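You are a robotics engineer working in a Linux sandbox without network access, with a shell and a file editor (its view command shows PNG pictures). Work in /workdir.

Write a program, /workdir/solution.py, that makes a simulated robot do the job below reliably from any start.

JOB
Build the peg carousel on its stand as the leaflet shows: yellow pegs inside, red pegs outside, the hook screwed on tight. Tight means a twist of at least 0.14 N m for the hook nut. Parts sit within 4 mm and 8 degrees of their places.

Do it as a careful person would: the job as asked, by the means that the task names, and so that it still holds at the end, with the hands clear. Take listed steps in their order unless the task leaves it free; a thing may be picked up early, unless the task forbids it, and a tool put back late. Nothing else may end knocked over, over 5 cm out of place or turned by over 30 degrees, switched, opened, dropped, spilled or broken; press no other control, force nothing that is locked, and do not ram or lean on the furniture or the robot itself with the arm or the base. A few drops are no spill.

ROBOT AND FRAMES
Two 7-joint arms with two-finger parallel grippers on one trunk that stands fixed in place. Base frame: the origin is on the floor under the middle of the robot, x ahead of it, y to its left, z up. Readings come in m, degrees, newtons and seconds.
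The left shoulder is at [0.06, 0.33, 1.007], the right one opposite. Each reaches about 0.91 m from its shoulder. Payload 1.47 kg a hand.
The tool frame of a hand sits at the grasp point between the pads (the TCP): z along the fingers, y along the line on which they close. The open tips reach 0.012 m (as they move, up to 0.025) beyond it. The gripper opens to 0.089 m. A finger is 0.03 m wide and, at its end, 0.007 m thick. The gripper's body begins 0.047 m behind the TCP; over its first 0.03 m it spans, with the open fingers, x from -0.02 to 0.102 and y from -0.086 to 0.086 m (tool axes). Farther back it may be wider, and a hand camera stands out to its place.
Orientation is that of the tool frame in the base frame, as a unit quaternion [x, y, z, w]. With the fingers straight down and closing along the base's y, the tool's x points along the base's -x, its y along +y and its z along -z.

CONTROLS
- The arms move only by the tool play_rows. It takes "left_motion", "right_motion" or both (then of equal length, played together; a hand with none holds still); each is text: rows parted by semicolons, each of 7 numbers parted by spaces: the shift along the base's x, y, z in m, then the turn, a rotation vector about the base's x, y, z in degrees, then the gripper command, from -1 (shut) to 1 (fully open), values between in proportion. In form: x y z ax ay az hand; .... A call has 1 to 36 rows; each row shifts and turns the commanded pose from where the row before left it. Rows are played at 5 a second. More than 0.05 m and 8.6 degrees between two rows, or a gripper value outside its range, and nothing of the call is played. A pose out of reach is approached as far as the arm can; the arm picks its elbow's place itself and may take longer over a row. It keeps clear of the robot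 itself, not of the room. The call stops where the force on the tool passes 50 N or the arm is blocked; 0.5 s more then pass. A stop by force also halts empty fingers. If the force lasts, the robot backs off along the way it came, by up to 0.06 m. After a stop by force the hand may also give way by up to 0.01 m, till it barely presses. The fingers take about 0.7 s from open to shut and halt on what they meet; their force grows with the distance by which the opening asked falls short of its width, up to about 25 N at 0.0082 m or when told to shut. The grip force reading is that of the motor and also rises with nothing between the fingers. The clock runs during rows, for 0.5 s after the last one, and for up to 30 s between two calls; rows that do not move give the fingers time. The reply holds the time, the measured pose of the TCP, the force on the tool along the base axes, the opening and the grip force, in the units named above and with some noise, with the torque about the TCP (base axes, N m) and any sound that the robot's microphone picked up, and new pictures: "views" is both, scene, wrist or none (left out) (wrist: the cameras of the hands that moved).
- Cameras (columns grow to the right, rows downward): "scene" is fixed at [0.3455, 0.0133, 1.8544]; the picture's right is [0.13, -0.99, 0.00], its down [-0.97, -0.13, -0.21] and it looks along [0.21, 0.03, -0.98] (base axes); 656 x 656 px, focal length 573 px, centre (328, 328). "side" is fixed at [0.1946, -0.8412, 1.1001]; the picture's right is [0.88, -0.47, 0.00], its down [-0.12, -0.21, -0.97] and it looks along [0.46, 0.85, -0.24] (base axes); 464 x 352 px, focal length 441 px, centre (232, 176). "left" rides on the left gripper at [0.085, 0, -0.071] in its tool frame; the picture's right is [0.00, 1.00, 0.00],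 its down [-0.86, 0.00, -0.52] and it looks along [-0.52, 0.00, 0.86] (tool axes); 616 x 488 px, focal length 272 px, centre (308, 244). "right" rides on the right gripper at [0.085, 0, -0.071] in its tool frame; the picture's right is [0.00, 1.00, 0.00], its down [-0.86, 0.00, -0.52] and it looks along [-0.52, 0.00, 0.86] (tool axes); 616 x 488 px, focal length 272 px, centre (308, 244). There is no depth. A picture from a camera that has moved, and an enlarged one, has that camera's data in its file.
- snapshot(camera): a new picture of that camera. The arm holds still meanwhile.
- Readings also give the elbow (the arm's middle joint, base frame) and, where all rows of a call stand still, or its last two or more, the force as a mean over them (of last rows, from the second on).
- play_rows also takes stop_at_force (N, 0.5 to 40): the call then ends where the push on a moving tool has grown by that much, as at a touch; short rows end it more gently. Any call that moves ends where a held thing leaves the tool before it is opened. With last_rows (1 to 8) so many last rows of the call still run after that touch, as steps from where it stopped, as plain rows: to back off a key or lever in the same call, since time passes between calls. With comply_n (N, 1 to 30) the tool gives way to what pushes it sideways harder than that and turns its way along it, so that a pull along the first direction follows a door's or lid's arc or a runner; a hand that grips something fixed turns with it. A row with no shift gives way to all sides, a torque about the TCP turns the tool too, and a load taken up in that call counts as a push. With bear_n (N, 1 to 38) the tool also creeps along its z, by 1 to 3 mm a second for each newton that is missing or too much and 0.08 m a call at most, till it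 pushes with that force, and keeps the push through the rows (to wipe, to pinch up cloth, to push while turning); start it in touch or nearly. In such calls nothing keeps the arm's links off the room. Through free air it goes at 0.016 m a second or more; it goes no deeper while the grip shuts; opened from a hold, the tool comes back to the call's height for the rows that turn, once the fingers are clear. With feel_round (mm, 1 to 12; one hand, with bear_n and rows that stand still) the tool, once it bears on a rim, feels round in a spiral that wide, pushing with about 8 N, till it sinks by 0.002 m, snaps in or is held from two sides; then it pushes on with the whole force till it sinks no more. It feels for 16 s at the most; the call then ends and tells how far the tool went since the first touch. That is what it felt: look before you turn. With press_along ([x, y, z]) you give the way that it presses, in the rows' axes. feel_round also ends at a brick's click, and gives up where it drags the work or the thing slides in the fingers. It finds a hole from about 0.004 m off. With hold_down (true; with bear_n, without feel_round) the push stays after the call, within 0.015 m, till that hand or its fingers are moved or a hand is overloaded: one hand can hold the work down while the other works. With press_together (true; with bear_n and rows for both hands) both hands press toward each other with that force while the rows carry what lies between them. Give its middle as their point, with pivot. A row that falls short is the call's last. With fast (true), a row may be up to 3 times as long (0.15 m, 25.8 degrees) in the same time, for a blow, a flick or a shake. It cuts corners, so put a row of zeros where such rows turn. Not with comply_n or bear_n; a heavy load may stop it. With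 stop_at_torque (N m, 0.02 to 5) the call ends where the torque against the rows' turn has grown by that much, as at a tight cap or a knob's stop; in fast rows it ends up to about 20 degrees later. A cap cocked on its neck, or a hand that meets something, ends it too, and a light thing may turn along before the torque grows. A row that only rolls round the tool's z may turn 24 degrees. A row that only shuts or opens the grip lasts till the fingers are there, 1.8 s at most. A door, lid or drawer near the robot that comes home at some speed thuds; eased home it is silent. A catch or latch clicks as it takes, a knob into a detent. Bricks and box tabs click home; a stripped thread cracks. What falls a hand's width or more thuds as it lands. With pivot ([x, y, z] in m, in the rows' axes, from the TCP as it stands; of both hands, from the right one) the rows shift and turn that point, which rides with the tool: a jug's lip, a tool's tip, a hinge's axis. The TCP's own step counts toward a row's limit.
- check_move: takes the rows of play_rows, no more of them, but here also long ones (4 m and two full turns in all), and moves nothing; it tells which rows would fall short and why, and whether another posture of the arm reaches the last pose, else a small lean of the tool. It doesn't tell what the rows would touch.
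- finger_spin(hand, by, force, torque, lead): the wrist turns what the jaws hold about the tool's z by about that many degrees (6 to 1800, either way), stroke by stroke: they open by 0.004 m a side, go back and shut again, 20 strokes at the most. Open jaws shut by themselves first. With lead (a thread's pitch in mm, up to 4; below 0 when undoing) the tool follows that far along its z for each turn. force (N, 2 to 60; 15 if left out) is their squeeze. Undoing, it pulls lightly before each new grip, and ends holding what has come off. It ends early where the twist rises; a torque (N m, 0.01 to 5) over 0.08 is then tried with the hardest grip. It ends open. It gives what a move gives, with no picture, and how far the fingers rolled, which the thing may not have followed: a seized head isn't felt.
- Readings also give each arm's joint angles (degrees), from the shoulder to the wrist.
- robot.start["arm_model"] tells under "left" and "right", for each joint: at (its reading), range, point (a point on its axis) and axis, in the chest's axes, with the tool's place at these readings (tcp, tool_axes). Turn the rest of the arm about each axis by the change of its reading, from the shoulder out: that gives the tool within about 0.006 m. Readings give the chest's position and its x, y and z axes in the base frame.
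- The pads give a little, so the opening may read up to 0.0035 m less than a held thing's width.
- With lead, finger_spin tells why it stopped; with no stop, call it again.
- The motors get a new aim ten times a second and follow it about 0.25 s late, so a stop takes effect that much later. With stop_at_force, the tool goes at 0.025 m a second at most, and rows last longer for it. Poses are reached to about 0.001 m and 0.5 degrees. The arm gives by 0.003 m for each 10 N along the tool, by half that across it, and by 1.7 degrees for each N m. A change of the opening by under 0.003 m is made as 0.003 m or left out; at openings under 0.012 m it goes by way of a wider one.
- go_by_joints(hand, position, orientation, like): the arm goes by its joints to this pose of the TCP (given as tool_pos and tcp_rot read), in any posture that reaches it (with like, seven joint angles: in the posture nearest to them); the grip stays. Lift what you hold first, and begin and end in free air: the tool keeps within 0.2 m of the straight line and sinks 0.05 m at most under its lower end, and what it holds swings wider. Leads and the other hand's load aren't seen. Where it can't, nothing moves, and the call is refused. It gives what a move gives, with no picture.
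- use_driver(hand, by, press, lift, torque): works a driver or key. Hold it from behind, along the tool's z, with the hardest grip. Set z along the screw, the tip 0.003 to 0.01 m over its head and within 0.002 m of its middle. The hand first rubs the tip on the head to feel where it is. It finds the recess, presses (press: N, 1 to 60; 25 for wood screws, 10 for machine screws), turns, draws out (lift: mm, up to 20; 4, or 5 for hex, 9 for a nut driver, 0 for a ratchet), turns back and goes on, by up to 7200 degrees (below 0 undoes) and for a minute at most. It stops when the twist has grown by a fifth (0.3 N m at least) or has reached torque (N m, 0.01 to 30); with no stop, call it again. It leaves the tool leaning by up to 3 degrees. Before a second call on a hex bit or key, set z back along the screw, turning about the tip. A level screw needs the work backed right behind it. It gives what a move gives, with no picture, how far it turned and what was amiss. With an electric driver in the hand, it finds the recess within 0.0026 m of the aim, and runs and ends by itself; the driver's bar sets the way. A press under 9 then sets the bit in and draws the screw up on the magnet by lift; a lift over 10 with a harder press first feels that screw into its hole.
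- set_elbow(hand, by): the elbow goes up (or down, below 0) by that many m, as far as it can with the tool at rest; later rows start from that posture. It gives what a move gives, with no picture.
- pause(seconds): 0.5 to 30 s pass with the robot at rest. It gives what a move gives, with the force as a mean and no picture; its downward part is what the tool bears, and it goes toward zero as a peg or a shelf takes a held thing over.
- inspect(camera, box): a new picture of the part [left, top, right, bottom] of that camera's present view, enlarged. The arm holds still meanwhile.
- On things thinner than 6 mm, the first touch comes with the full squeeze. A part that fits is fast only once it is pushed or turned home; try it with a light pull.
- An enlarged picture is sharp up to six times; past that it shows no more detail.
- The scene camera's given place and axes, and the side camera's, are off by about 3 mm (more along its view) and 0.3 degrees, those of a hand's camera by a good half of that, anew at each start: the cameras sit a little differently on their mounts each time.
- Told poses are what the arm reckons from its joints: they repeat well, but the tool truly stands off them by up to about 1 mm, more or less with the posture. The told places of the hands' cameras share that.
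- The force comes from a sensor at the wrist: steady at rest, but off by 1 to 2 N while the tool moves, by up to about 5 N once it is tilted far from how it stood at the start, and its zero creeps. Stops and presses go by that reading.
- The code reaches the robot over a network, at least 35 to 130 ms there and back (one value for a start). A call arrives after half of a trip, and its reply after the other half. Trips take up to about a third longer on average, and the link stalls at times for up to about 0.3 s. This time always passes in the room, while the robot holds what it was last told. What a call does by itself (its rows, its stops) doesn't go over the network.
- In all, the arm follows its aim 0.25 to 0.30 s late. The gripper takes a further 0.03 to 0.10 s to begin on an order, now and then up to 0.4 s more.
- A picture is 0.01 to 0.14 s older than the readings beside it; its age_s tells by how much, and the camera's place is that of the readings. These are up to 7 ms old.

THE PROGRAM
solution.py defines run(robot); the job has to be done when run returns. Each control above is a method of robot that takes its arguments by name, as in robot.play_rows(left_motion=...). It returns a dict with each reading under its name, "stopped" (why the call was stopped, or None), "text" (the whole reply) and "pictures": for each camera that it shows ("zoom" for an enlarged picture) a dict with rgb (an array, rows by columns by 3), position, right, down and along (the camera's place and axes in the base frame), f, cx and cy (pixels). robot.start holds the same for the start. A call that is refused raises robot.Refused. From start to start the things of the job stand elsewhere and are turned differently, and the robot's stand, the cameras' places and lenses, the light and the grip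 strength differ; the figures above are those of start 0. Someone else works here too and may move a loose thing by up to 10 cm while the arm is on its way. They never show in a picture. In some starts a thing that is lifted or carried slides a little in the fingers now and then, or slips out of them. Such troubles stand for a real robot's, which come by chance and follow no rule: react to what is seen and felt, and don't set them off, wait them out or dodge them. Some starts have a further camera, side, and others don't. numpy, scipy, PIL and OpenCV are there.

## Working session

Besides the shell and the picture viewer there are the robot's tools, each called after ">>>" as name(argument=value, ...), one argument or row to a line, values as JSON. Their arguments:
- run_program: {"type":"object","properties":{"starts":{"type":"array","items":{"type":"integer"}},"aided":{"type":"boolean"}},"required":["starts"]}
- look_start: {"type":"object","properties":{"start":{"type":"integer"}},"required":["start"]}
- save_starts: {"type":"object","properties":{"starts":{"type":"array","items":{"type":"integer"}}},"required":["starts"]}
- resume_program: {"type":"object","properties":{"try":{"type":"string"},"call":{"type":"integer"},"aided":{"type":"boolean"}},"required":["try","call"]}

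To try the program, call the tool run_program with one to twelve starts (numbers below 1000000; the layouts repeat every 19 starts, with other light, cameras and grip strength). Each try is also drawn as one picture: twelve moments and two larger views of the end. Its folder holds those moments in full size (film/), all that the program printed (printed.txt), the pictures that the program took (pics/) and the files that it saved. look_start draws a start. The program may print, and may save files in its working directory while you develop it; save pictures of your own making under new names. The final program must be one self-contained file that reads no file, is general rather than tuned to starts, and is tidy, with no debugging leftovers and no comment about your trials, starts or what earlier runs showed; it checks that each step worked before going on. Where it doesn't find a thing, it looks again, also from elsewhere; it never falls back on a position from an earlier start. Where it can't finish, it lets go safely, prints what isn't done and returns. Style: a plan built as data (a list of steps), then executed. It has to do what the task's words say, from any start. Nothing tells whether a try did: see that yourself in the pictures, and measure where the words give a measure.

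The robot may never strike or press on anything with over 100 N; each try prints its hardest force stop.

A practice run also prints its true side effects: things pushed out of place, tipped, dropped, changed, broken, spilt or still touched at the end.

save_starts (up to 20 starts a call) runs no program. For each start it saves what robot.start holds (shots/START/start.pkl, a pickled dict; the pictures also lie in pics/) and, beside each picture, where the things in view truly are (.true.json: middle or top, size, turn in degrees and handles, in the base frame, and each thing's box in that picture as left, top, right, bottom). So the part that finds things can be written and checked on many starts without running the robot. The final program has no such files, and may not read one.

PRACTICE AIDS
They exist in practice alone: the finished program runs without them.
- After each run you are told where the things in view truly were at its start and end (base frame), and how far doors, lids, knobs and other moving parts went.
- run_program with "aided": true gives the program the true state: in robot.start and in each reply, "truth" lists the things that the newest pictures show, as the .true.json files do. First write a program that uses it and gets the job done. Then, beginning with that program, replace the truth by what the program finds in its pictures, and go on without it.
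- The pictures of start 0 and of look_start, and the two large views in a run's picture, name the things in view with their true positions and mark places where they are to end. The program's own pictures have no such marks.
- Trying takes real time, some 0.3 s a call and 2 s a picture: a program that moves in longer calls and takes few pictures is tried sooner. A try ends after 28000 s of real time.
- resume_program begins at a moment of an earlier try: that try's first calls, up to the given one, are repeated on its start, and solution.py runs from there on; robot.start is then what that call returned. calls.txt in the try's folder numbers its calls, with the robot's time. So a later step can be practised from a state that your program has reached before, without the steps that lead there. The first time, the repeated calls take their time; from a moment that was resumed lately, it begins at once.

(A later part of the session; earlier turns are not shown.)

```bash
cd /workdir && cat src/00_base.py src/12_bodies.py src/50_robot.py
```

```text
"""Builds the peg carousel: six arms into the hub, the hook nut onto its stud, then the pegs.

Every part is found by fitting its shape to the pictures, picked with a grip that also suits its
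place (passed from hand to hand where it lies the wrong way round), measured again in the fingers,
set in by touch and looked at afterwards. Lengths are in metres, the parts' drawings in millimetres.
"""
import itertools
from contextlib import suppress
from dataclasses import dataclass, field
from functools import cached_property, lru_cache

import cv2
import numpy as np
from scipy import ndimage
from scipy.spatial import ConvexHull, cKDTree
from scipy.spatial.transform import Rotation

MM = 0.001
UP = np.array([0.0, 0.0, 1.0])
HANDS = ("left", "right")
OTHER = {"left": "right", "right": "left"}


class Setback(Exception):
    """A step did not work; it can be tried again after a new look."""


# ---------------------------------------------------------------- poses (4 x 4 matrices)

def unit(v):
    return np.asarray(v, float) / np.linalg.norm(v)


def dot(a, b):
    return np.einsum("...i,...i", a, b)


def units(v):
    return v / np.maximum(np.linalg.norm(v, axis=-1, keepdims=True), 1e-9)


def pose(rotation=None, position=(0, 0, 0)):
    T = np.eye(4)
    T[:3, 3] = position
    if rotation is not None:
        T[:3, :3] = rotation
    return T


def inverse(T):
    return pose(T[:3, :3].T, -T[:3, :3].T @ T[:3, 3])


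def carry(T, points):
    return np.asarray(points, float) @ T[:3, :3].T + T[:3, 3]


def within(T, points):
    """The points as the frame T has them."""
    return (np.asarray(points, float) - T[:3, 3]) @ T[:3, :3]


def spin(vector):
    """The rotation matrix of a rotation vector in radians."""
    return cv2.Rodrigues(np.asarray(vector, float))[0]


def turn(yaw=0.0, pitch=0.0, roll=0.0):
    """Turns about z, then the new y, then the new x, in degrees."""
    a, b, c = np.radians([yaw, pitch, roll])
    return spin([0, 0, a]) @ spin([0, b, 0]) @ spin([c, 0, 0])


def turn_between(A, B):
    """The rotation vector, in base axes, that takes orientation A to B."""
    return Rotation.from_matrix(B[:3, :3] @ A[:3, :3].T).as_rotvec()


def degrees_between(A, B):
    return np.degrees(np.linalg.norm(turn_between(A, B)))


def shifted(T, by):
    return pose(T[:3, :3], T[:3, 3] + by)


def raised(T, by):
    return shifted(T, UP * by)


def nudged(T, twist):
    """T shifted and turned about its own origin, both in base axes."""
    return pose(spin(twist[3:]) @ T[:3, :3], T[:3, 3] + twist[:3])


def twist_between(A, B):
    return np.r_[B[:3, 3] - A[:3, 3], turn_between(A, B)]


def blend(A, B, share):
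    return nudged(A, share * twist_between(A, B))


def cross_matrix(v):
    return np.array([[0, -v[2], v[1]], [v[2], 0, -v[0]], [-v[1], v[0], 0]])


def twist_map(frame, point):
    """Takes a twist of a frame, in its own axes, to the twist in base axes of a point riding on it."""
    R = frame[:3, :3]
    return np.block([[R, -cross_matrix(point - frame[:3, 3]) @ R], [np.zeros((3, 3)), R]])


def stiffness(shift, degrees):
    """The inverse covariance of a pose that is known to within these amounts."""
    spread = np.r_[np.broadcast_to(shift, 3), np.radians(np.broadcast_to(degrees, 3))]
    return np.diag(spread ** -2.0)


def heading(v):
    return np.degrees(np.arctan2(v[1], v[0]))


def lean(v):
    """Degrees between a unit vector and straight up."""
    return np.degrees(np.arccos(np.clip(v[2], -1, 1)))


def finger_tip(opening):
    """How far the fingertips reach beyond the TCP at this opening, both in mm."""
    return np.sqrt(57.7 ** 2 - (opening / 2 - 8) ** 2) - 32.7


@lru_cache(None)
def gripper_shape(opening, whole=True):
    """The gripper in its tool frame at an opening in whole mm; if not whole, only what its camera sees."""
    out = min(50, 86 - opening / 2)
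    linkage = [(x, y, z) for x in (-8, 8) for y, z in ((4, -45), (17, -45), (30, -60), (out, -72), (out, -105), (4, -105))]
    finger = [box((-15, 15), (0, 7), (-38, 0)), box((-8, 8), (1, 13), (-45, -12)), box((-14, 14), (0, 17), (-51, -37)),
              np.array(linkage, float)]
    pieces = [(piece + (0, opening / 2, finger_tip(opening))) * (1, side, 1) for piece in finger for side in (1, -1)]
    pieces.append(np.vstack([box((-20, 29), (-50, 50), [-45]), box((-37, 37), (-50, 50), [-150])]))
    if whole:
        pieces += [box((-57, -30), (-18, 18), (-124, -79)), box((72, 112), (-22, 22), (-104, -60)),
                   np.vstack([box((75, 95), (-12, 12), [-85]), box([30], (-12, 12), (-135, -105))]),
                   lathe([(44, -150), (56, -290)], 8)]
    return Shape(pieces, 4.0)


def pads_shape():
    """The ends of the wide open fingers, as the hand's camera sees them."""
    shape = Shape([box((-14, 16), (44.45 * side, 51 * side), (-26, 10)) for side in (1, -1)], 1.0)
    shape.edges = tuple(column[shape.edges[0][:, 2] > -0.01] for column in shape.edges)
    return shape


def racks_shape(rails=(10.5, 291.5, 29.5, 128.0, 6.1, 25.5), blocks=(-28.0, -268.0, 58.2, 95.3, 13.0, 19.5)):
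    """The two rails for the arms and the three blocks for the pegs, from the middle of the mat's top."""
    return Shape([box((x + k * apart - half, x + k * apart + half), (y - long, y + long), (0, high))
                  for (x, y, apart, long, half, high), ks in ((rails, (-1, 1)), (blocks, (-1, 0, 1))) for k in ks], 2.5)


def hub_face(points):
    """Which points, in the hub's frame, are on its top face and not in a slot."""
    angle = (np.arctan2(points[:, 1], points[:, 0]) + np.pi / 6) % (np.pi / 3) - np.pi / 6
    out, beside = np.hypot(points[:, 0], points[:, 1]) / MM * (np.cos(angle), abs(np.sin(angle)))
    return (np.hypot(out, beside) < 34) & ((abs(out - 22) > 6.4) | (beside > 4.9))


ARM, PEG, HOOK, HUB, RACKS, PADS = arm_shape(), peg_shape(), hook_shape(), hub_shape(), racks_shape(), pads_shape()
HUB_FACE = hub_face, (0.045, 0.045)
BARE_MAT = lambda points: (MAT.distance(points - UP * MM) < 0) & (RACKS.distance(points + UP * MM) > 0), (0.19, 0.47)
SLOTS = [pose(turn(a), turn(a)[:, 0] * 0.022) for a in range(0, 360, 60)]
STAR = Shape([carry(slot, hull.points) / MM for slot in SLOTS for hull in ARM.hulls], 3.0)
MAT_HALF, MAT_THICK, HUB_HEIGHT = np.array([0.165, 0.440]), 0.009, 0.069
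MAT = Shape([box((-165, 165), (-440, 440), (-9, 0))], 3.0)
MAT.cloud = MAT.edges[0]
LEAFLET = Shape([[(x, y, z) for x, z in ((175, -9), (323, 248), (327, -9)) for y in (-212, 212)]], 7.0)
TABLE = box((-207, 375), (-510, 510), [-9]) * MM


# ---------------------------------------------------------------- the robot

FULL_OPENING = 0.089
HOVER = 0.075
ROLL = 135
HAND_CAMERA = pose(np.column_stack([(0, 1, 0), unit([-0.8563, 0, -0.5165]), unit([-0.5165, 0, 0.8563])]), (0.085, 0, -0.071))


def facing(yaw, pitch=0.0):
    """A tool orientation: its camera on the side of this heading, its fingers tipped that way by the pitch."""
    return turn(yaw, -pitch, 180)


class Camera:
    def __init__(self, rig, name, doubt, spread):
        self.rig, self.name, self.mount = rig, name, Mount(np.eye(4), doubt, spread)
        self.first = rig.robot.start["pictures"][name]

    def whole(self):
        """The camera's present field of view, without a new picture."""
        view = View(dict(self.first, rgb=np.zeros((8, 8, 3))), self.mount, self.rig.blockers(self.name))
        view.size = 2 * view.centre
        if self.name in HANDS:
            view.told = self.rig.hands[self.name].tool @ HAND_CAMERA
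        return view

    def take(self, middle, zoom):
        size = np.array([self.first["cx"], self.first["cy"]]) * 2
        extent = size / np.clip(zoom, 1, 6)
        corner = np.clip(middle - extent / 2, 0, size - extent)
        reply = self.rig.call("inspect", camera=self.name, box=[int(round(v)) for v in (*corner, *(corner + extent))])
        return View(reply["pictures"]["zoom"], self.mount, self.rig.blockers(self.name))

    def look(self, points, margin=0.012, tiles=1):
        """New enlarged pictures that together cover the points: up to so many tiles each way."""
        view = self.whole()
        pixels, depth = view.project(points)
        inside = view.shows(points)
        if not inside.any():
            return []
        pad = margin * view.f / depth[inside].min()
        low, high = np.maximum(pixels[inside].min(0) - pad, 0), np.minimum(pixels[inside].max(0) + pad, view.size)
        zoom = tiles / ((high - low) / view.size).max()
        extent = view.size / min(zoom, 6)
        counts = np.ceil((high - low) / extent - 1e-6).astype(int)
        middles = [low + (high - low) * (np.array(cell) + 0.5) / counts for cell in np.ndindex(*counts)]
        return [self.take(middle, zoom) for middle in middles if (abs(pixels[inside] - middle) < extent / 2).all(1).any()]


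class Hand:
    """One arm with its gripper and camera; load is the part that it holds, at pose grip in the tool frame."""

    def __init__(self, rig, name):
        start = rig.robot.start
        self.rig, self.name = rig, name
        self.chain = Chain(start["arm_model"][name], pose(np.array(start["chest axes"]).T, start["chest position"]))
        self.camera = Camera(rig, name, 0.7 * MM, stiffness(2 * MM, 0.2))
        self.asked = FULL_OPENING
        self.load, self.grip = None, None

    @property
    def other(self):
        return self.rig.hands[OTHER[self.name]]

    def reading(self, name):
        return np.array(self.rig.readings[f"{self.name}_{name}"])

    @property
    def tool(self):
        return pose(Rotation.from_quat(self.reading("tcp_rot")).as_matrix(), self.reading("tool_pos"))

    @property
    def shape(self):
        return gripper_shape(int(round(self.reading("opening") / MM)))

    @property
    def bodies(self):
        return [(self.shape, self.tool), *self.chain.bodies(self.reading("joint angles"))]

    def room(self, clutter, T, most=0.02):
        """The headroom and the spacing that the gripper and its load would have at tool pose T."""
        bodies = [(self.shape, T)] + ([(self.load.kind.shape, T @ self.grip)] if self.load else [])
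        return np.min([(min(most, clutter.headroom(*body)), clutter.spacing(*body, most)) for body in bodies], axis=0)

    def rows(self, poses):
        steps = [twist_between(A, B) for A, B in zip([self.tool, *poses], poses)] or [np.zeros(6)]
        return [" ".join(f"{v:.5f}" for v in (*s[:3], *np.degrees(s[3:]), 2 * self.asked / FULL_OPENING - 1)) for s in steps]

    def play(self, poses, opening=None, **options):
        """One row to each pose, with the new opening from half way on; returns why the arm stopped early, if it did."""
        rows = self.rows(poses)[:max(0, min(len(poses) // 2, len(poses) - 5))]
        self.asked = self.asked if opening is None else np.clip(opening, 0, FULL_OPENING)
        rows += self.rows(poses)[len(rows):]
        for first in range(0, len(rows), 36):
            stopped = self.rig.call("play_rows", **{f"{self.name}_motion": ";".join(rows[first:first + 36])}, **options)["stopped"]
            if self.load:
                self.load.pose = self.tool @ self.grip
                if not self.holds:
                    lost, self.load = self.load, None
                    raise Setback(f"the {lost.kind.name} slipped out of the fingers")
            if stopped:
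                return stopped
        return None

    def move(self, *goals, step=0.02, **options):
        """Goes along straight lines through the goals."""
        path = [self.tool]
        for goal in goals:
            path += sweep(path[-1], goal, step=step)
        return self.play(eased(path), **options)

    def home_in(self, goal):
        """Goes to a pose, and repeats what the friction of the joints has left of the way."""
        self.move(goal)
        for _ in range(3):
            if np.linalg.norm((self.tool - goal)[:2, 3]) > 0.7 * MM:
                self.play([goal])

    @property
    def holds(self):
        """Whether the fingers, told to shut, stand on something."""
        return self.asked == 0 and self.reading("opening") > 2.5 * MM

    def seize(self, part, grip):
        """Shuts the fingers on a part, which they centre and square up."""
        self.play([], 0.0)
        found, width = self.reading("opening") / MM, grip.width
        if not max(width - 4.5, 2.5) < found < width + 2:
            self.play([], (max(width, found) + 8) * MM)
            raise Setback(f"the {part.kind.name} measured {found:.0f} mm in the fingers instead of {width}")
        off = twist_between(np.eye(4), inverse(self.tool) @ part.pose @ inverse(grip.pose))
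        self.load, self.grip = part, nudged(np.eye(4), off * (1, 0, 1, 0, 1, 0)) @ grip.pose

    def release(self, opening):
        self.load = None
        self.play([], opening * MM)

    def reaches(self, poses, margin=3):
        return np.isfinite(self.chain.solve(np.array(poses), margin)[1])

    def inward(self, T):
        return units((self.chain.shoulder - T[:3, 3]) * (1, 1, 0))

    def drawn_in(self, T):
        """The pose, brought as much nearer to the shoulder as is needed to reach it."""
        poses = [shifted(T, self.inward(T) * d) for d in np.arange(0, 0.1, 0.005)]
        return poses[self.reaches(poses, 4).argmax()]

    def withdraw(self, back, far=HOVER):
        """Moves along back; the later part may slant inward to stay within reach."""
        self.move(*(self.drawn_in(shifted(self.tool, back * far * k / 3)) for k in (1, 2, 3)), step=0.012)

    def can_follow(self, path):
        joints, awkward = self.chain.solve(np.array(path), margin=3)
        rolls = np.r_[self.reading("joint angles")[6], joints[:, 6]]
        return np.isfinite(awkward[2:]).all() and abs(np.diff(rolls)).max() < 90

    def route(self, goal, clutter, margin=0.015):
        """The lowest way to the goal, up, across and down, that the arm can follow with room to spare."""
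        start = self.tool
        ends = [(T[:3, 3], self.room(clutter, T, margin)) for T in (start, goal)]

        def clear(T):
            wanted = [np.minimum(room, 0.7 * room) - MM + 0.1 * np.linalg.norm(T[:3, 3] - end) for end, room in ends]
            return (self.room(clutter, T, margin) >= np.minimum(margin, np.minimum(*wanted))).all()

        def aloft(T, height, back):
            return shifted(T, UP * max(0, height - T[2, 3]) + back * self.inward(T))

        lowest = min(start[2, 3], goal[2, 3])
        for back, rise in itertools.product((0, 0.04, 0.1, -0.06), np.arange(0, 0.25, 0.03)):
            up, down = aloft(start, lowest + rise, back), aloft(goal, lowest + rise, back)
            for turns in (0, 1, -1):
                legs = ((start, up, 0), (up, down, turns), (down, goal, 0))
                path = [start] + [T for A, B, n in legs if A is up or not np.allclose(A, B) for T in sweep(A, B, n)]
                if self.can_follow(path):
                    if all(map(clear, path[1:])):
                        return path
                    break
        return None

    def travel(self, goal, clutter, opening=None):
        path = self.route(goal, clutter)
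        if path is None:
            raise Setback(f"the {self.name} arm has no free way")
        stopped = self.play(eased(path) + [goal], opening)
        if stopped:
            raise Setback(f"the {self.name} arm was stopped on its way: {stopped}")

    def swing(self, goal):
        """Goes by the joints into the posture that suits the goal best; tells whether it could."""
        joints = self.chain.solve(goal[None], margin=3)[0][0]
        try:
            self.rig.call("go_by_joints", hand=self.name, position=goal[:3, 3].tolist(), like=joints.tolist(),
                          orientation=Rotation.from_matrix(goal[:3, :3]).as_quat().tolist())
        except self.rig.robot.Refused:
            return False
        return True

    @property
    def rest(self):
        return pose(facing(0), self.chain.shoulder * (1, 1.55, 1) + (0.27, 0, 0))

    def vantage(self, target, way, distance, clutter):
        """A tool pose from which the camera sees the target, as nearly as may be from the given way."""
        tools = []
        for yaw, pitch in itertools.product(range(0, 360, 15), range(-30, 51, 10)):
            camera = pose(facing(yaw, pitch)) @ HAND_CAMERA
            sight = camera[:3, :3] @ unit([0, -0.1, 1])
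            tools.append((pose(facing(yaw, pitch), target - distance * sight - camera[:3, 3]), -sight @ way))
        tools, match = map(np.array, zip(*tools))
        joints, awkward = self.chain.solve(tools)
        cost = 4 * np.arccos(match.clip(-1, 1)) + awkward + abs(joints[:, 6] - self.reading("joint angles")[6]) / 400
        for k in np.argsort(cost)[:np.isfinite(cost).sum()]:
            if self.room(clutter, tools[k]).min() >= 0.015:
                return tools[k]
        return None


class Rig:
    """The robot with its latest readings."""

    def __init__(self, robot):
        self.robot, self.readings = robot, dict(robot.start)
        self.hands = {name: Hand(self, name) for name in HANDS}
        self.scene = Camera(self, "scene", 1.5 * MM, stiffness((3 * MM, 3 * MM, 6 * MM), 0.3))

    def call(self, control, **arguments):
        reply = getattr(self.robot, control)(**arguments)
        self.readings.update(reply)
        return reply

    def blockers(self, camera):
        """The robot's bodies that may hide things from the named camera."""
        bodies = []
        for name, hand in self.hands.items():
            if name == camera:
                mirrored = 2 * bool(hand.load)  # the pads reflect what they hold, which blurs its edges there
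                bodies.append((gripper_shape(int(round(hand.reading("opening") / MM)) - mirrored, False), hand.tool))
            else:
                bodies += hand.bodies
        return bodies
```

```bash
cd /workdir && cat src/62_kinds.py src/66_planner.py src/90_run.py src/40_clutter.py
```

```text
# ---------------------------------------------------------------- the parts and how to grip them

@dataclass(eq=False)
class Grip:
    """A part's pose in the tool frame; grips of one family differ only in the pads' offset from the bite."""
    pose: np.ndarray
    width: int
    cost: float
    family: tuple
    offset: tuple


@lru_cache(None)
def grips_on(shape, bites):
    """All grips on bites given as (centre, closing axis, width, cost), with the cost of a small contact added."""
    pad = box(np.arange(-14.25, 15, 1.5), [0], np.arange(-0.75, -38, -1.5)) * MM
    grips = []
    for (centre, axis, width, cost), flip, pitch in itertools.product(bites, (1, -1), range(0, 360, 15)):
        y = flip * np.array(axis, float)
        z = spin(y * np.radians(pitch)) @ (-UP if abs(y[2]) < 0.5 else np.array([1.0, 0, 0]))
        R, tip = np.column_stack([np.cross(y, z), y, z]), finger_tip(width)
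        for side, reach in itertools.product((0, -7, 7, -12, 12), (1.5, 4.5, 9, 18)):
            tool = pose(R, (centre - R @ (side, 0, tip - reach)) * MM)
            faces = [carry(tool, pad + np.array([0, sign * (width / 2 - 0.7), tip]) * MM) for sign in (1, -1)]
            patch = pad[np.maximum(*map(shape.distance, faces)) < 0][:, ::2] / MM
            if len(patch) > 9 and gripper_shape(width + 2).distance(within(tool, shape.cloud)).min() > 0.3 * MM:
                narrow, long = np.sqrt(np.linalg.eigvalsh(np.cov(patch.T)).clip(0))
                poor = 2 * ramp(narrow, 3, 1) + 1.5 * ramp(long, 5, 2) + ramp(len(patch), 70, 12) + abs(side) / 60
                grips.append(Grip(inverse(tool), width, cost + poor, (centre, axis, flip, pitch), (side, reach)))
    return grips


@dataclass(eq=False)
class Kind:
    """Entry is how far a part goes into its seat, slack how far above it the fingers may let go, crown where to press."""
    name: str
    shape: Shape
    colour: str
    count: int = 1
    bites: tuple = ()
    entry: float = 0.0
    slack: float = 0.0
    twins: tuple = (np.eye(4),)
    crown: tuple = (-0.002, 0, 0.012)

    @property
    def grips(self):
        return grips_on(self.shape, self.bites)


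@dataclass(eq=False)
class Part:
    kind: Kind
    pose: np.ndarray
    score: float = 1.0

    @property
    def body(self):
        return self.kind.shape, self.pose

    @property
    def middle(self):
        return carry(self.pose, self.kind.shape.middle)

    @property
    def corners(self):
        return carry(self.pose, self.kind.shape.corners)

    @property
    def outline(self):
        return carry(self.pose, self.kind.shape.edges[0])


@dataclass(eq=False)
class Seat:
    """The place of a part on its host, which is the seat of another part."""
    kind: Kind
    host: object
    offset: np.ndarray
    part: Part = None
    home: bool = False

    @property
    def pose(self):
        return (self.host.part.pose if self.host.part else self.host.pose) @ self.offset

    def misfit(self, T, place=None):
        """How far a part at pose T is beside this seat's axis, how high above the seat, and by how many degrees askew."""
        place = self.pose if place is None else place
        x, y, z = within(place, T[:3, 3])
        askew = lean(T[:3, 2]) if self.kind is HOOKS else min(degrees_between(place @ twin, T) for twin in self.kind.twins)
        return np.hypot(x, y), z, askew


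X, Y, Z = (1, 0, 0), (0, 1, 0), (0, 0, 1)
ARM_BITES = (((12, 0, 6), Y, 12, 0.0), ((25, 0, 6), Y, 12, 0.1), ((54, 0, 6), Y, 19, 0.4), ((100, 0, 6), Y, 19, 0.8),
             ((25, 0, 6), Z, 12, 0.3), ((54, 0, 6), Z, 12, 0.3), ((77, 0, 6), Z, 12, 0.3), ((100, 0, 6), Z, 12, 0.6),
             ((0, 0, -9), X, 12, 1.0), ((0, 2, -12), X, 12, 1.0), ((0, -2, -12), X, 12, 1.0))
PEG_BITES = (((0, 0, 5.5), Y, 16, 0.0), ((0, 0, 5.5), X, 20, 0.2), ((0, 0, -20), Y, 9, 0.3), ((0, 0, -36), Y, 9, 0.3),
             ((0, 0, -42), X, 10, 0.3), ((0, 0, -19.5), Z, 61, 0.5))
HOOK_BITES = (((0, 0, 57), Y, 8, 0.0),
              *(((0, 0, 6), tuple(turn(a)[:, 0]), 54, 0.6) for a in range(0, 180, 30)),
              *((tuple(turn(a) @ (21, 0, 6)), Z, 12, 0.0) for a in range(0, 360, 45)))
HALF_TURNS = (np.eye(4), pose(turn(180)))
HUBS = Kind("hub", HUB, "light")
ARMS = Kind("arm", ARM, "blue", 6, ARM_BITES, 0.020, 0.003)
HOOKS = Kind("hook", HOOK, "white", 1, HOOK_BITES, 0.011, 0.003, tuple(pose(turn(a)) for a in range(0, 360, 45)))
YELLOW_PEGS = Kind("yellow peg", PEG, "yellow", 6, PEG_BITES, 0.050, 0.018, HALF_TURNS, (0, 0, 0.011))
RED_PEGS = Kind("red peg", PEG, "red", 6, PEG_BITES, 0.050, 0.018, HALF_TURNS, (0, 0, 0.011))
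KINDS = (ARMS, YELLOW_PEGS, RED_PEGS, HOOKS)


# ---------------------------------------------------------------- planning a part's way

MOUTH = prism(circle(14, 8)[:-1], [3]) * MM


@dataclass(eq=False)
class Hold:
    """A hand on a part at a station: the fingers come or go along back, opened to so many mm."""
    station: object
    grip: Grip
    opening: int
    back: np.ndarray
    cost: float

    @property
    def hand(self):
        return self.station.hand


class Station:
    """The ways in which one hand can hold a part where it lies or is to go; target is that part or seat."""

    def __init__(self, hand, target, at, clutter, extra=0.0, grips=None):
        self.hand, self.target, self.pose, self.clutter = hand, target, at, clutter
        self.grips, self.holds = grips or target.kind.grips, {}
        self.tools = at @ np.linalg.inv([grip.pose for grip in self.grips])
        leans = np.degrees(np.arccos(-self.tools[:, 2, 2].clip(-1, 1)))
        self.rough = np.where(leans < 70, extra + (leans / 40) ** 2 + [grip.cost for grip in self.grips], np.inf)
        if isinstance(target, Seat):
            self.rough += [seating_cost(target.kind, grip) for grip in self.grips]
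        possible = np.isfinite(self.rough)
        joints, awkward = hand.chain.solve(self.tools[possible])
        self.rough[possible] += awkward
        if isinstance(target, Seat) and target.kind is HOOKS:
            self.rough[possible] += ramp(joints[:, 6], 25 - ROLL, 85 - ROLL) * 3

    @cached_property
    def with_part(self):
        return self.clutter.plus((self.target.kind.shape, self.pose))

    def hold(self, index):
        """The hold with this grip, or None if the fingers have no room."""
        if index not in self.holds:
            self.holds[index] = self.find_hold(self.grips[index], self.tools[index], self.rough[index])
        return self.holds[index]

    def find_hold(self, grip, tool, cost):
        shut = gripper_shape(grip.width)
        headroom = self.clutter.headroom(shut, tool)
        if headroom < 1.2 * MM or self.clutter.spacing(shut, tool, 2 * MM) < 1.2 * MM:
            return None
        widest = self.with_part.spacing(gripper_shape(grip.width + 14), tool, 7 * MM)
        opening = grip.width + int(np.clip(7.5 + widest / MM, 4, 14))
        shape = gripper_shape(opening)
        upward = unit(UP - tool[:3, 1] * tool[2, 1])
        ways = [(min(self.with_part.spacing(shape, shifted(tool, back * d), 7 * MM) for d in (0, 0.012, 0.027, 0.05, HOVER)), back)
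                for back in (upward, -tool[:3, 2])[:1 + (upward @ tool[:3, 2] > -0.99)]]
        room, back = max(ways, key=lambda option: option[0] + option[1][2] * MM)
        room = min(room, *(self.clutter.spacing(shut, raised(tool, d), 7 * MM) for d in (0.015, 0.04, HOVER)))
        if isinstance(self.target, Seat):
            hovers = [shifted(tool, back * 0.02), raised(tool, self.target.kind.entry + 0.008)]
        else:
            hovers = [shifted(tool, back * HOVER), raised(tool, 0.05)]
        if room < 1.0 * MM or not self.hand.reaches(hovers, 4).all():
            return None
        cost += 4 * ramp(room, 6 * MM, 0) ** 2 + 0.5 * ramp(headroom, 3 * MM, 1 * MM)
        if isinstance(self.target, Seat):
            cost += 3 * self.clutter.hidden((hovers[1] @ HAND_CAMERA)[:3, 3], carry(self.target.pose, MOUTH)).mean()
        return Hold(self, grip, opening, back, cost)

    def ranked(self):
        return np.argsort(self.rough)[:np.isfinite(self.rough).sum()]


def seating_cost(kind, grip):
    """What speaks against pushing a part into its seat with this grip."""
    (x, _, z), axis, flip, pitch = grip.family
    if kind is HOOKS:
        return 0 if z > 50 and pitch == 0 and grip.offset == (0, 18) else np.inf
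    if kind is ARMS:
        return x / 30 + (flip < 0) if axis == Y else np.inf
    return 1.0 * (axis != Y) + 0.5 * (20 < pitch < 70) if z > 0 else np.inf


def best_holds(stations, count):
    """The best holds at these stations, one of each family at the most."""
    options = sorted(((s.rough[k], n, k) for n, s in enumerate(stations) for k in s.ranked()))
    best = {}
    for rough, number, index in options:
        station = stations[number]
        family = number, station.grips[index].family
        if family in best and best[family].cost <= rough:
            continue
        if len(best) >= count and sorted(hold.cost for hold in best.values())[count - 1] <= rough:
            break
        hold = station.hold(index)
        if hold and (family not in best or hold.cost < best[family].cost):
            best[family] = hold
    return sorted(best.values(), key=lambda hold: hold.cost)[:count]


@dataclass(eq=False)
class Pass:
    """A part goes, at this pose, to the taker's grip."""
    pose: np.ndarray
    taker: Hand
    grip: Grip
    cost: float


@dataclass(eq=False)
class Transfer:
    pick: Hold
    place: Hold
    passes: tuple = ()

    @property
    def cost(self):
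        return self.pick.cost + self.place.cost + sum(step.cost for step in self.passes)


def direct_transfer(picks, places):
    """The best way with one grip from any of the picks to any of the places."""
    pairs = [(pick, place) for pick in picks for place in places if pick.hand is place.hand]
    rough = np.array([pick.rough + place.rough for pick, place in pairs])
    best = None
    for flat in np.argsort(rough, axis=None)[:np.isfinite(rough).sum()]:
        pair, index = divmod(flat, rough.shape[1])
        if best and best.cost <= rough[pair, index]:
            break
        first = pairs[pair][0].hold(index)
        last = first and pairs[pair][1].hold(index)
        if last and (not best or first.cost + last.cost < best.cost):
            best = Transfer(first, last)
    return best


def apart(clutter, bodies, least):
    return all(clutter.spacing(*body, least) >= least for body in bodies)


PRESS_HOVER = 0.05


def fingertip_poses(hand, point, clutter):
    """The best tool poses that have the shut fingertips on a point, as (cost, hand, pose, the arm's bodies)."""
    turns = np.array(list(itertools.product(range(0, 360, 15), (0, 15, -15, 30, -30, 45, -45))))
    tools = np.array([pose(facing(*t), point - facing(*t) @ (-13 * np.sign(t[1]), 0, finger_tip(0)) * MM) for t in turns])
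    joints, awkward = hand.chain.solve(tools, 6)
    cost = awkward + (turns[:, 1] / 35) ** 2 + abs(joints[:, 6] - hand.reading("joint angles")[6]) / 300
    shut, options = gripper_shape(0), []
    for k in np.argsort(cost)[:np.isfinite(cost).sum()]:
        ends = [raised(tools[k], z) for z in (-0.004, PRESS_HOVER / 2, PRESS_HOVER)]
        if hand.reaches(ends).all() and all(clutter.spacing(shut, T, 5 * MM) > 4 * MM for T in ends):
            options.append((cost[k], hand, tools[k], [(shut, tools[k]), *hand.chain.bodies(joints[k])[1:]]))
    return options[:60]


def pressing_poses(hands, points, clutter):
    """A hand and its tool pose for each of one or two points that are to be pressed together, if there are any."""
    best, chosen = np.inf, None
    for order in itertools.permutations(hands, len(points)):
        firsts, *seconds = [fingertip_poses(hand, point, clutter) for hand, point in zip(order, points)]
        for cost, hand, tool, bodies in firsts:
            if not seconds and cost < best:
                best, chosen = cost, {hand: tool}
            taken = seconds and cost < best and Clutter(bodies, None)
            for more, other, other_tool, other_bodies in seconds[0] if taken else ():
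                if cost + more >= best:
                    break
                room = min(taken.spacing(*body, 0.05) for body in other_bodies)
                if room > 0.015 and (total := cost + more + 2 * ramp(room, 0.05, 0.015)) < best:
                    best, chosen = total, {hand: tool, other: other_tool}
    return chosen


PASS_PLAY = 12


@lru_cache(None)
def passing_room(shape, given, taken):
    """The least room between two grippers, and between them and the part, while it changes hands."""
    if given.pose[2, :3] @ taken.pose[2, :3] > 0.3:
        return 0.0
    room = 0.01
    for still, moving in ((given, taken), (taken, given)):
        other = carry(moving.pose @ inverse(still.pose), gripper_shape(still.width).cloud)
        other = other[np.linalg.norm(other, axis=1) < 0.25]
        opened = gripper_shape(moving.width + PASS_PLAY)
        for back in (0, 0.02, 0.045, HOVER):
            room = min(room, opened.distance(other + UP * back).min(),
                       2 * opened.distance(carry(moving.pose, shape.cloud) + UP * back).min())
            if room < 4 * MM:
                return room
    return room


def meeting(kind, giver, given, taker, taken, clutter, spots):
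    """The best pass between two hands with these grips, if there is one."""
    room = passing_room(kind.shape, given, taken)
    if room < 4 * MM:
        return None
    a, b = given.pose[2, :3], taken.pose[2, :3]
    across = unit(a - b) * side_of(taker.name)
    down = unit(a + b + 1e-3 * (given.pose[0, :3] - across * (across @ given.pose[0, :3])))
    frame = np.column_stack([np.cross(down, across), across, -down])
    turns = [turn(yaw, 0, roll) @ turn(0, pitch) @ frame.T for yaw, roll, pitch in
             itertools.product((0, -25, 25), (0, -20, 20), (0, -20, -45, 20))]
    poses = np.array([pose(R, spot - R @ kind.shape.middle) for R in turns for spot in spots])
    cost, postures = 0, []
    for hand, grip in ((giver, given), (taker, taken)):
        tools = poses @ inverse(grip.pose)
        joints, awkward = hand.chain.solve(tools)
        cost = cost + awkward + hand.chain.solve(tools @ pose(None, -UP * HOVER), margin=8)[1] + ramp(tools[:, 2, 2], -0.5, 0.3)
        postures.append((hand, grip, tools, joints))
    cost = cost / 2 + 4 * (poses[:, 2, 3] - poses[:, 2, 3].min())
    for k in np.argsort(cost)[:min(12, np.isfinite(cost).sum())]:
        shapes = [(gripper_shape(grip.width + PASS_PLAY), tools[k]) for _, grip, tools, _ in postures]
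        one, two = (hand.chain.bodies(joints[k])[2:] for hand, _, _, joints in postures)
        if all(clutter.gap(*body) >= 0.015 for body in shapes + [(kind.shape, poses[k])]) and apart(Clutter(one, None), two, 0.02):
            return Pass(poses[k], taker, taken, 3 + cost[k] + 2 * ramp(room, 10 * MM, 4 * MM))
    return None


def passed_transfer(picks, places, clutter, spots):
    """The best way from any of the picks to any of the places by one pass between the hands, or else by two."""
    kind = picks[0].target.kind
    firsts, lasts = ([hold for name in HANDS for hold in best_holds([s for s in stations if s.hand.name == name], 24)]
                     for stations in (picks, places))
    pairs, best = sorted(itertools.product(firsts, lasts), key=lambda pair: pair[0].cost + pair[1].cost), None
    meet = lru_cache(None)(lambda *holds: meeting(kind, *holds, clutter, spots))
    for first, last in pairs:
        if best and best.cost <= first.cost + last.cost + 3.5:
            break
        step = first.hand is not last.hand and meet(first.hand, first.grip, last.hand, last.grip)
        if step and (not best or first.cost + last.cost + step.cost < best.cost):
            best = Transfer(first, last, (step,))
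    between = {grip.family: grip for grip in sorted(kind.grips, key=lambda grip: -grip.cost) if grip.family[3] % 45 == 0}
    between = sorted(between.values(), key=lambda grip: grip.cost)
    for first, last in [pair for pair in pairs if pair[0].hand is pair[1].hand][:20]:
        hand, other = first.hand, first.hand.other
        for grip in between:
            if best and best.cost <= first.cost + last.cost + grip.cost + 8:
                break
            there = passing_room(kind.shape, grip, last.grip) >= 4 * MM and meet(hand, first.grip, other, grip)
            back = there and meet(other, grip, hand, last.grip)
            if back and (not best or first.cost + last.cost + there.cost + back.cost < best.cost):
                best = Transfer(first, last, (there, back))
                break
    return best


# ---------------------------------------------------------------- the plan

PLAN = [
    ("find the hub on its stand", Job.find_bench),
    ("find the loose parts", Job.survey),
    ("move parts out from where the carousel will be", Job.make_room),
    ("set three arms into every other slot", Job.fill, "every other slot"),
    ("set three arms into the slots between", Job.fill, "the slots between"),
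    ("start the hook on the stud", Job.fill, "the stud"),
    ("screw the hook tight", Job.tighten),
    ("see that the carousel sits level", Job.level),
    ("press the yellow pegs into the inner holes", Job.fill, "the inner holes"),
    ("press the red pegs into the outer holes", Job.fill, "the outer holes"),
    ("see that the carousel still sits level", Job.level),
    ("look the carousel over with the hands clear", Job.look_over),
]
SETBACKS_IN_A_ROW, SETBACKS_IN_ALL = 8, 40


def run(robot):
    """Works through the plan. After a setback it goes through it again, and the steps skip what is done."""
    job, reached = Job(robot), 0
    for _ in range(SETBACKS_IN_ALL):
        try:
            job.empty_hands()
            job.level()
            for number, (_, step, *arguments) in enumerate(PLAN):
                step(job, *arguments)
                reached = max(reached, number + 1)
            print("The carousel is built.")
            return
        except (Setback, robot.Refused) as setback:
            print(f"Setback: {setback}.")
            job.setbacks += 1
            if job.setbacks >= SETBACKS_IN_A_ROW:
                break
    with suppress(Setback, robot.Refused):
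        job.empty_hands()
    print("Not done: " + "; ".join(name for name, *_ in PLAN[reached:]) + ".")


# ---------------------------------------------------------------- keeping clear

class Clutter:
    """Bodies to keep clear of, as (shape, pose), and the ground as a function of points."""

    def __init__(self, bodies, ground):
        self.bodies, self.ground = list(bodies), ground
        points = np.vstack([carry(T, shape.cloud) for shape, T in bodies] or [np.zeros((0, 3))])
        self.points = points[np.argsort(points[:, 2])].astype(np.float32)
        self.heights = self.points[:, 2].copy()

    def plus(self, *bodies):
        return Clutter(self.bodies + list(bodies), self.ground)

    def headroom(self, shape, T):
        """How far the shape at pose T is above the ground."""
        corners = carry(T, shape.corners)
        return (corners[:, 2] - self.ground(corners)).min()

    def spacing(self, shape, T, most):
        """The least distance between the shape at pose T and the bodies, told up to the given amount."""
        corners = carry(T, shape.corners)
        low, high = corners.min(0) - max(most, 0), corners.max(0) + max(most, 0)
        near = self.points[slice(*np.searchsorted(self.heights, np.float32([low[2], high[2]])))]
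        near = near[(near[:, 0] > low[0]) & (near[:, 0] < high[0]) & (near[:, 1] > low[1]) & (near[:, 1] < high[1])]
        return min(most, shape.distance(within(T, near)).min()) if len(near) else most

    def hidden(self, eye, points):
        """Which points the bodies hide from the eye."""
        return np.min([shape.first_hit(within(T, eye), within(T, points)) for shape, T in self.bodies], axis=0) < 1

    def gap(self, shape, T, most=0.02):
        return self.spacing(shape, T, min(most, self.headroom(shape, T)))


def sweep(A, B, turns=0, step=0.02, degrees=4.0):
    """Tool poses on the straight way from A to B, rolling by so many extra turns about the tool's z."""
    across = np.cross(A[:3, 2], B[:3, 2])
    swing = units(across) * np.arctan2(np.linalg.norm(across), A[:3, 2] @ B[:3, 2])
    rest = (spin(swing) @ A[:3, :3]).T @ B[:3, :3]
    roll = heading(rest[:, 0]) + 360 * turns
    shift = B[:3, 3] - A[:3, 3]
    count = 1 + int(max(np.linalg.norm(shift) / step, np.hypot(roll, np.degrees(np.linalg.norm(swing))) / degrees))
    return [pose(spin(swing * s) @ A[:3, :3] @ turn(roll * s), A[:3, 3] + shift * s) for s in np.arange(1, count + 1) / count]


def eased(path):
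    """Rows along a finely sampled path: two samples a row, but slower at both ends."""
    last = len(path) - 1
    count = int(np.ceil(last / 2)) + 2
    speeds = np.minimum(1, np.minimum(np.arange(count) + 0.7, np.arange(count)[::-1] + 0.35) / 2)
    places = np.cumsum(speeds) / speeds.sum() * last
    while np.diff(places, prepend=0).max() > 2.1:
        speeds = np.insert(speeds, len(speeds) // 2, speeds.max())
        places = np.cumsum(speeds) / speeds.sum() * last
    index = np.minimum(places.astype(int), last - 1)
    return [blend(path[k], path[k + 1], at - k) for k, at in zip(index, places)]
```

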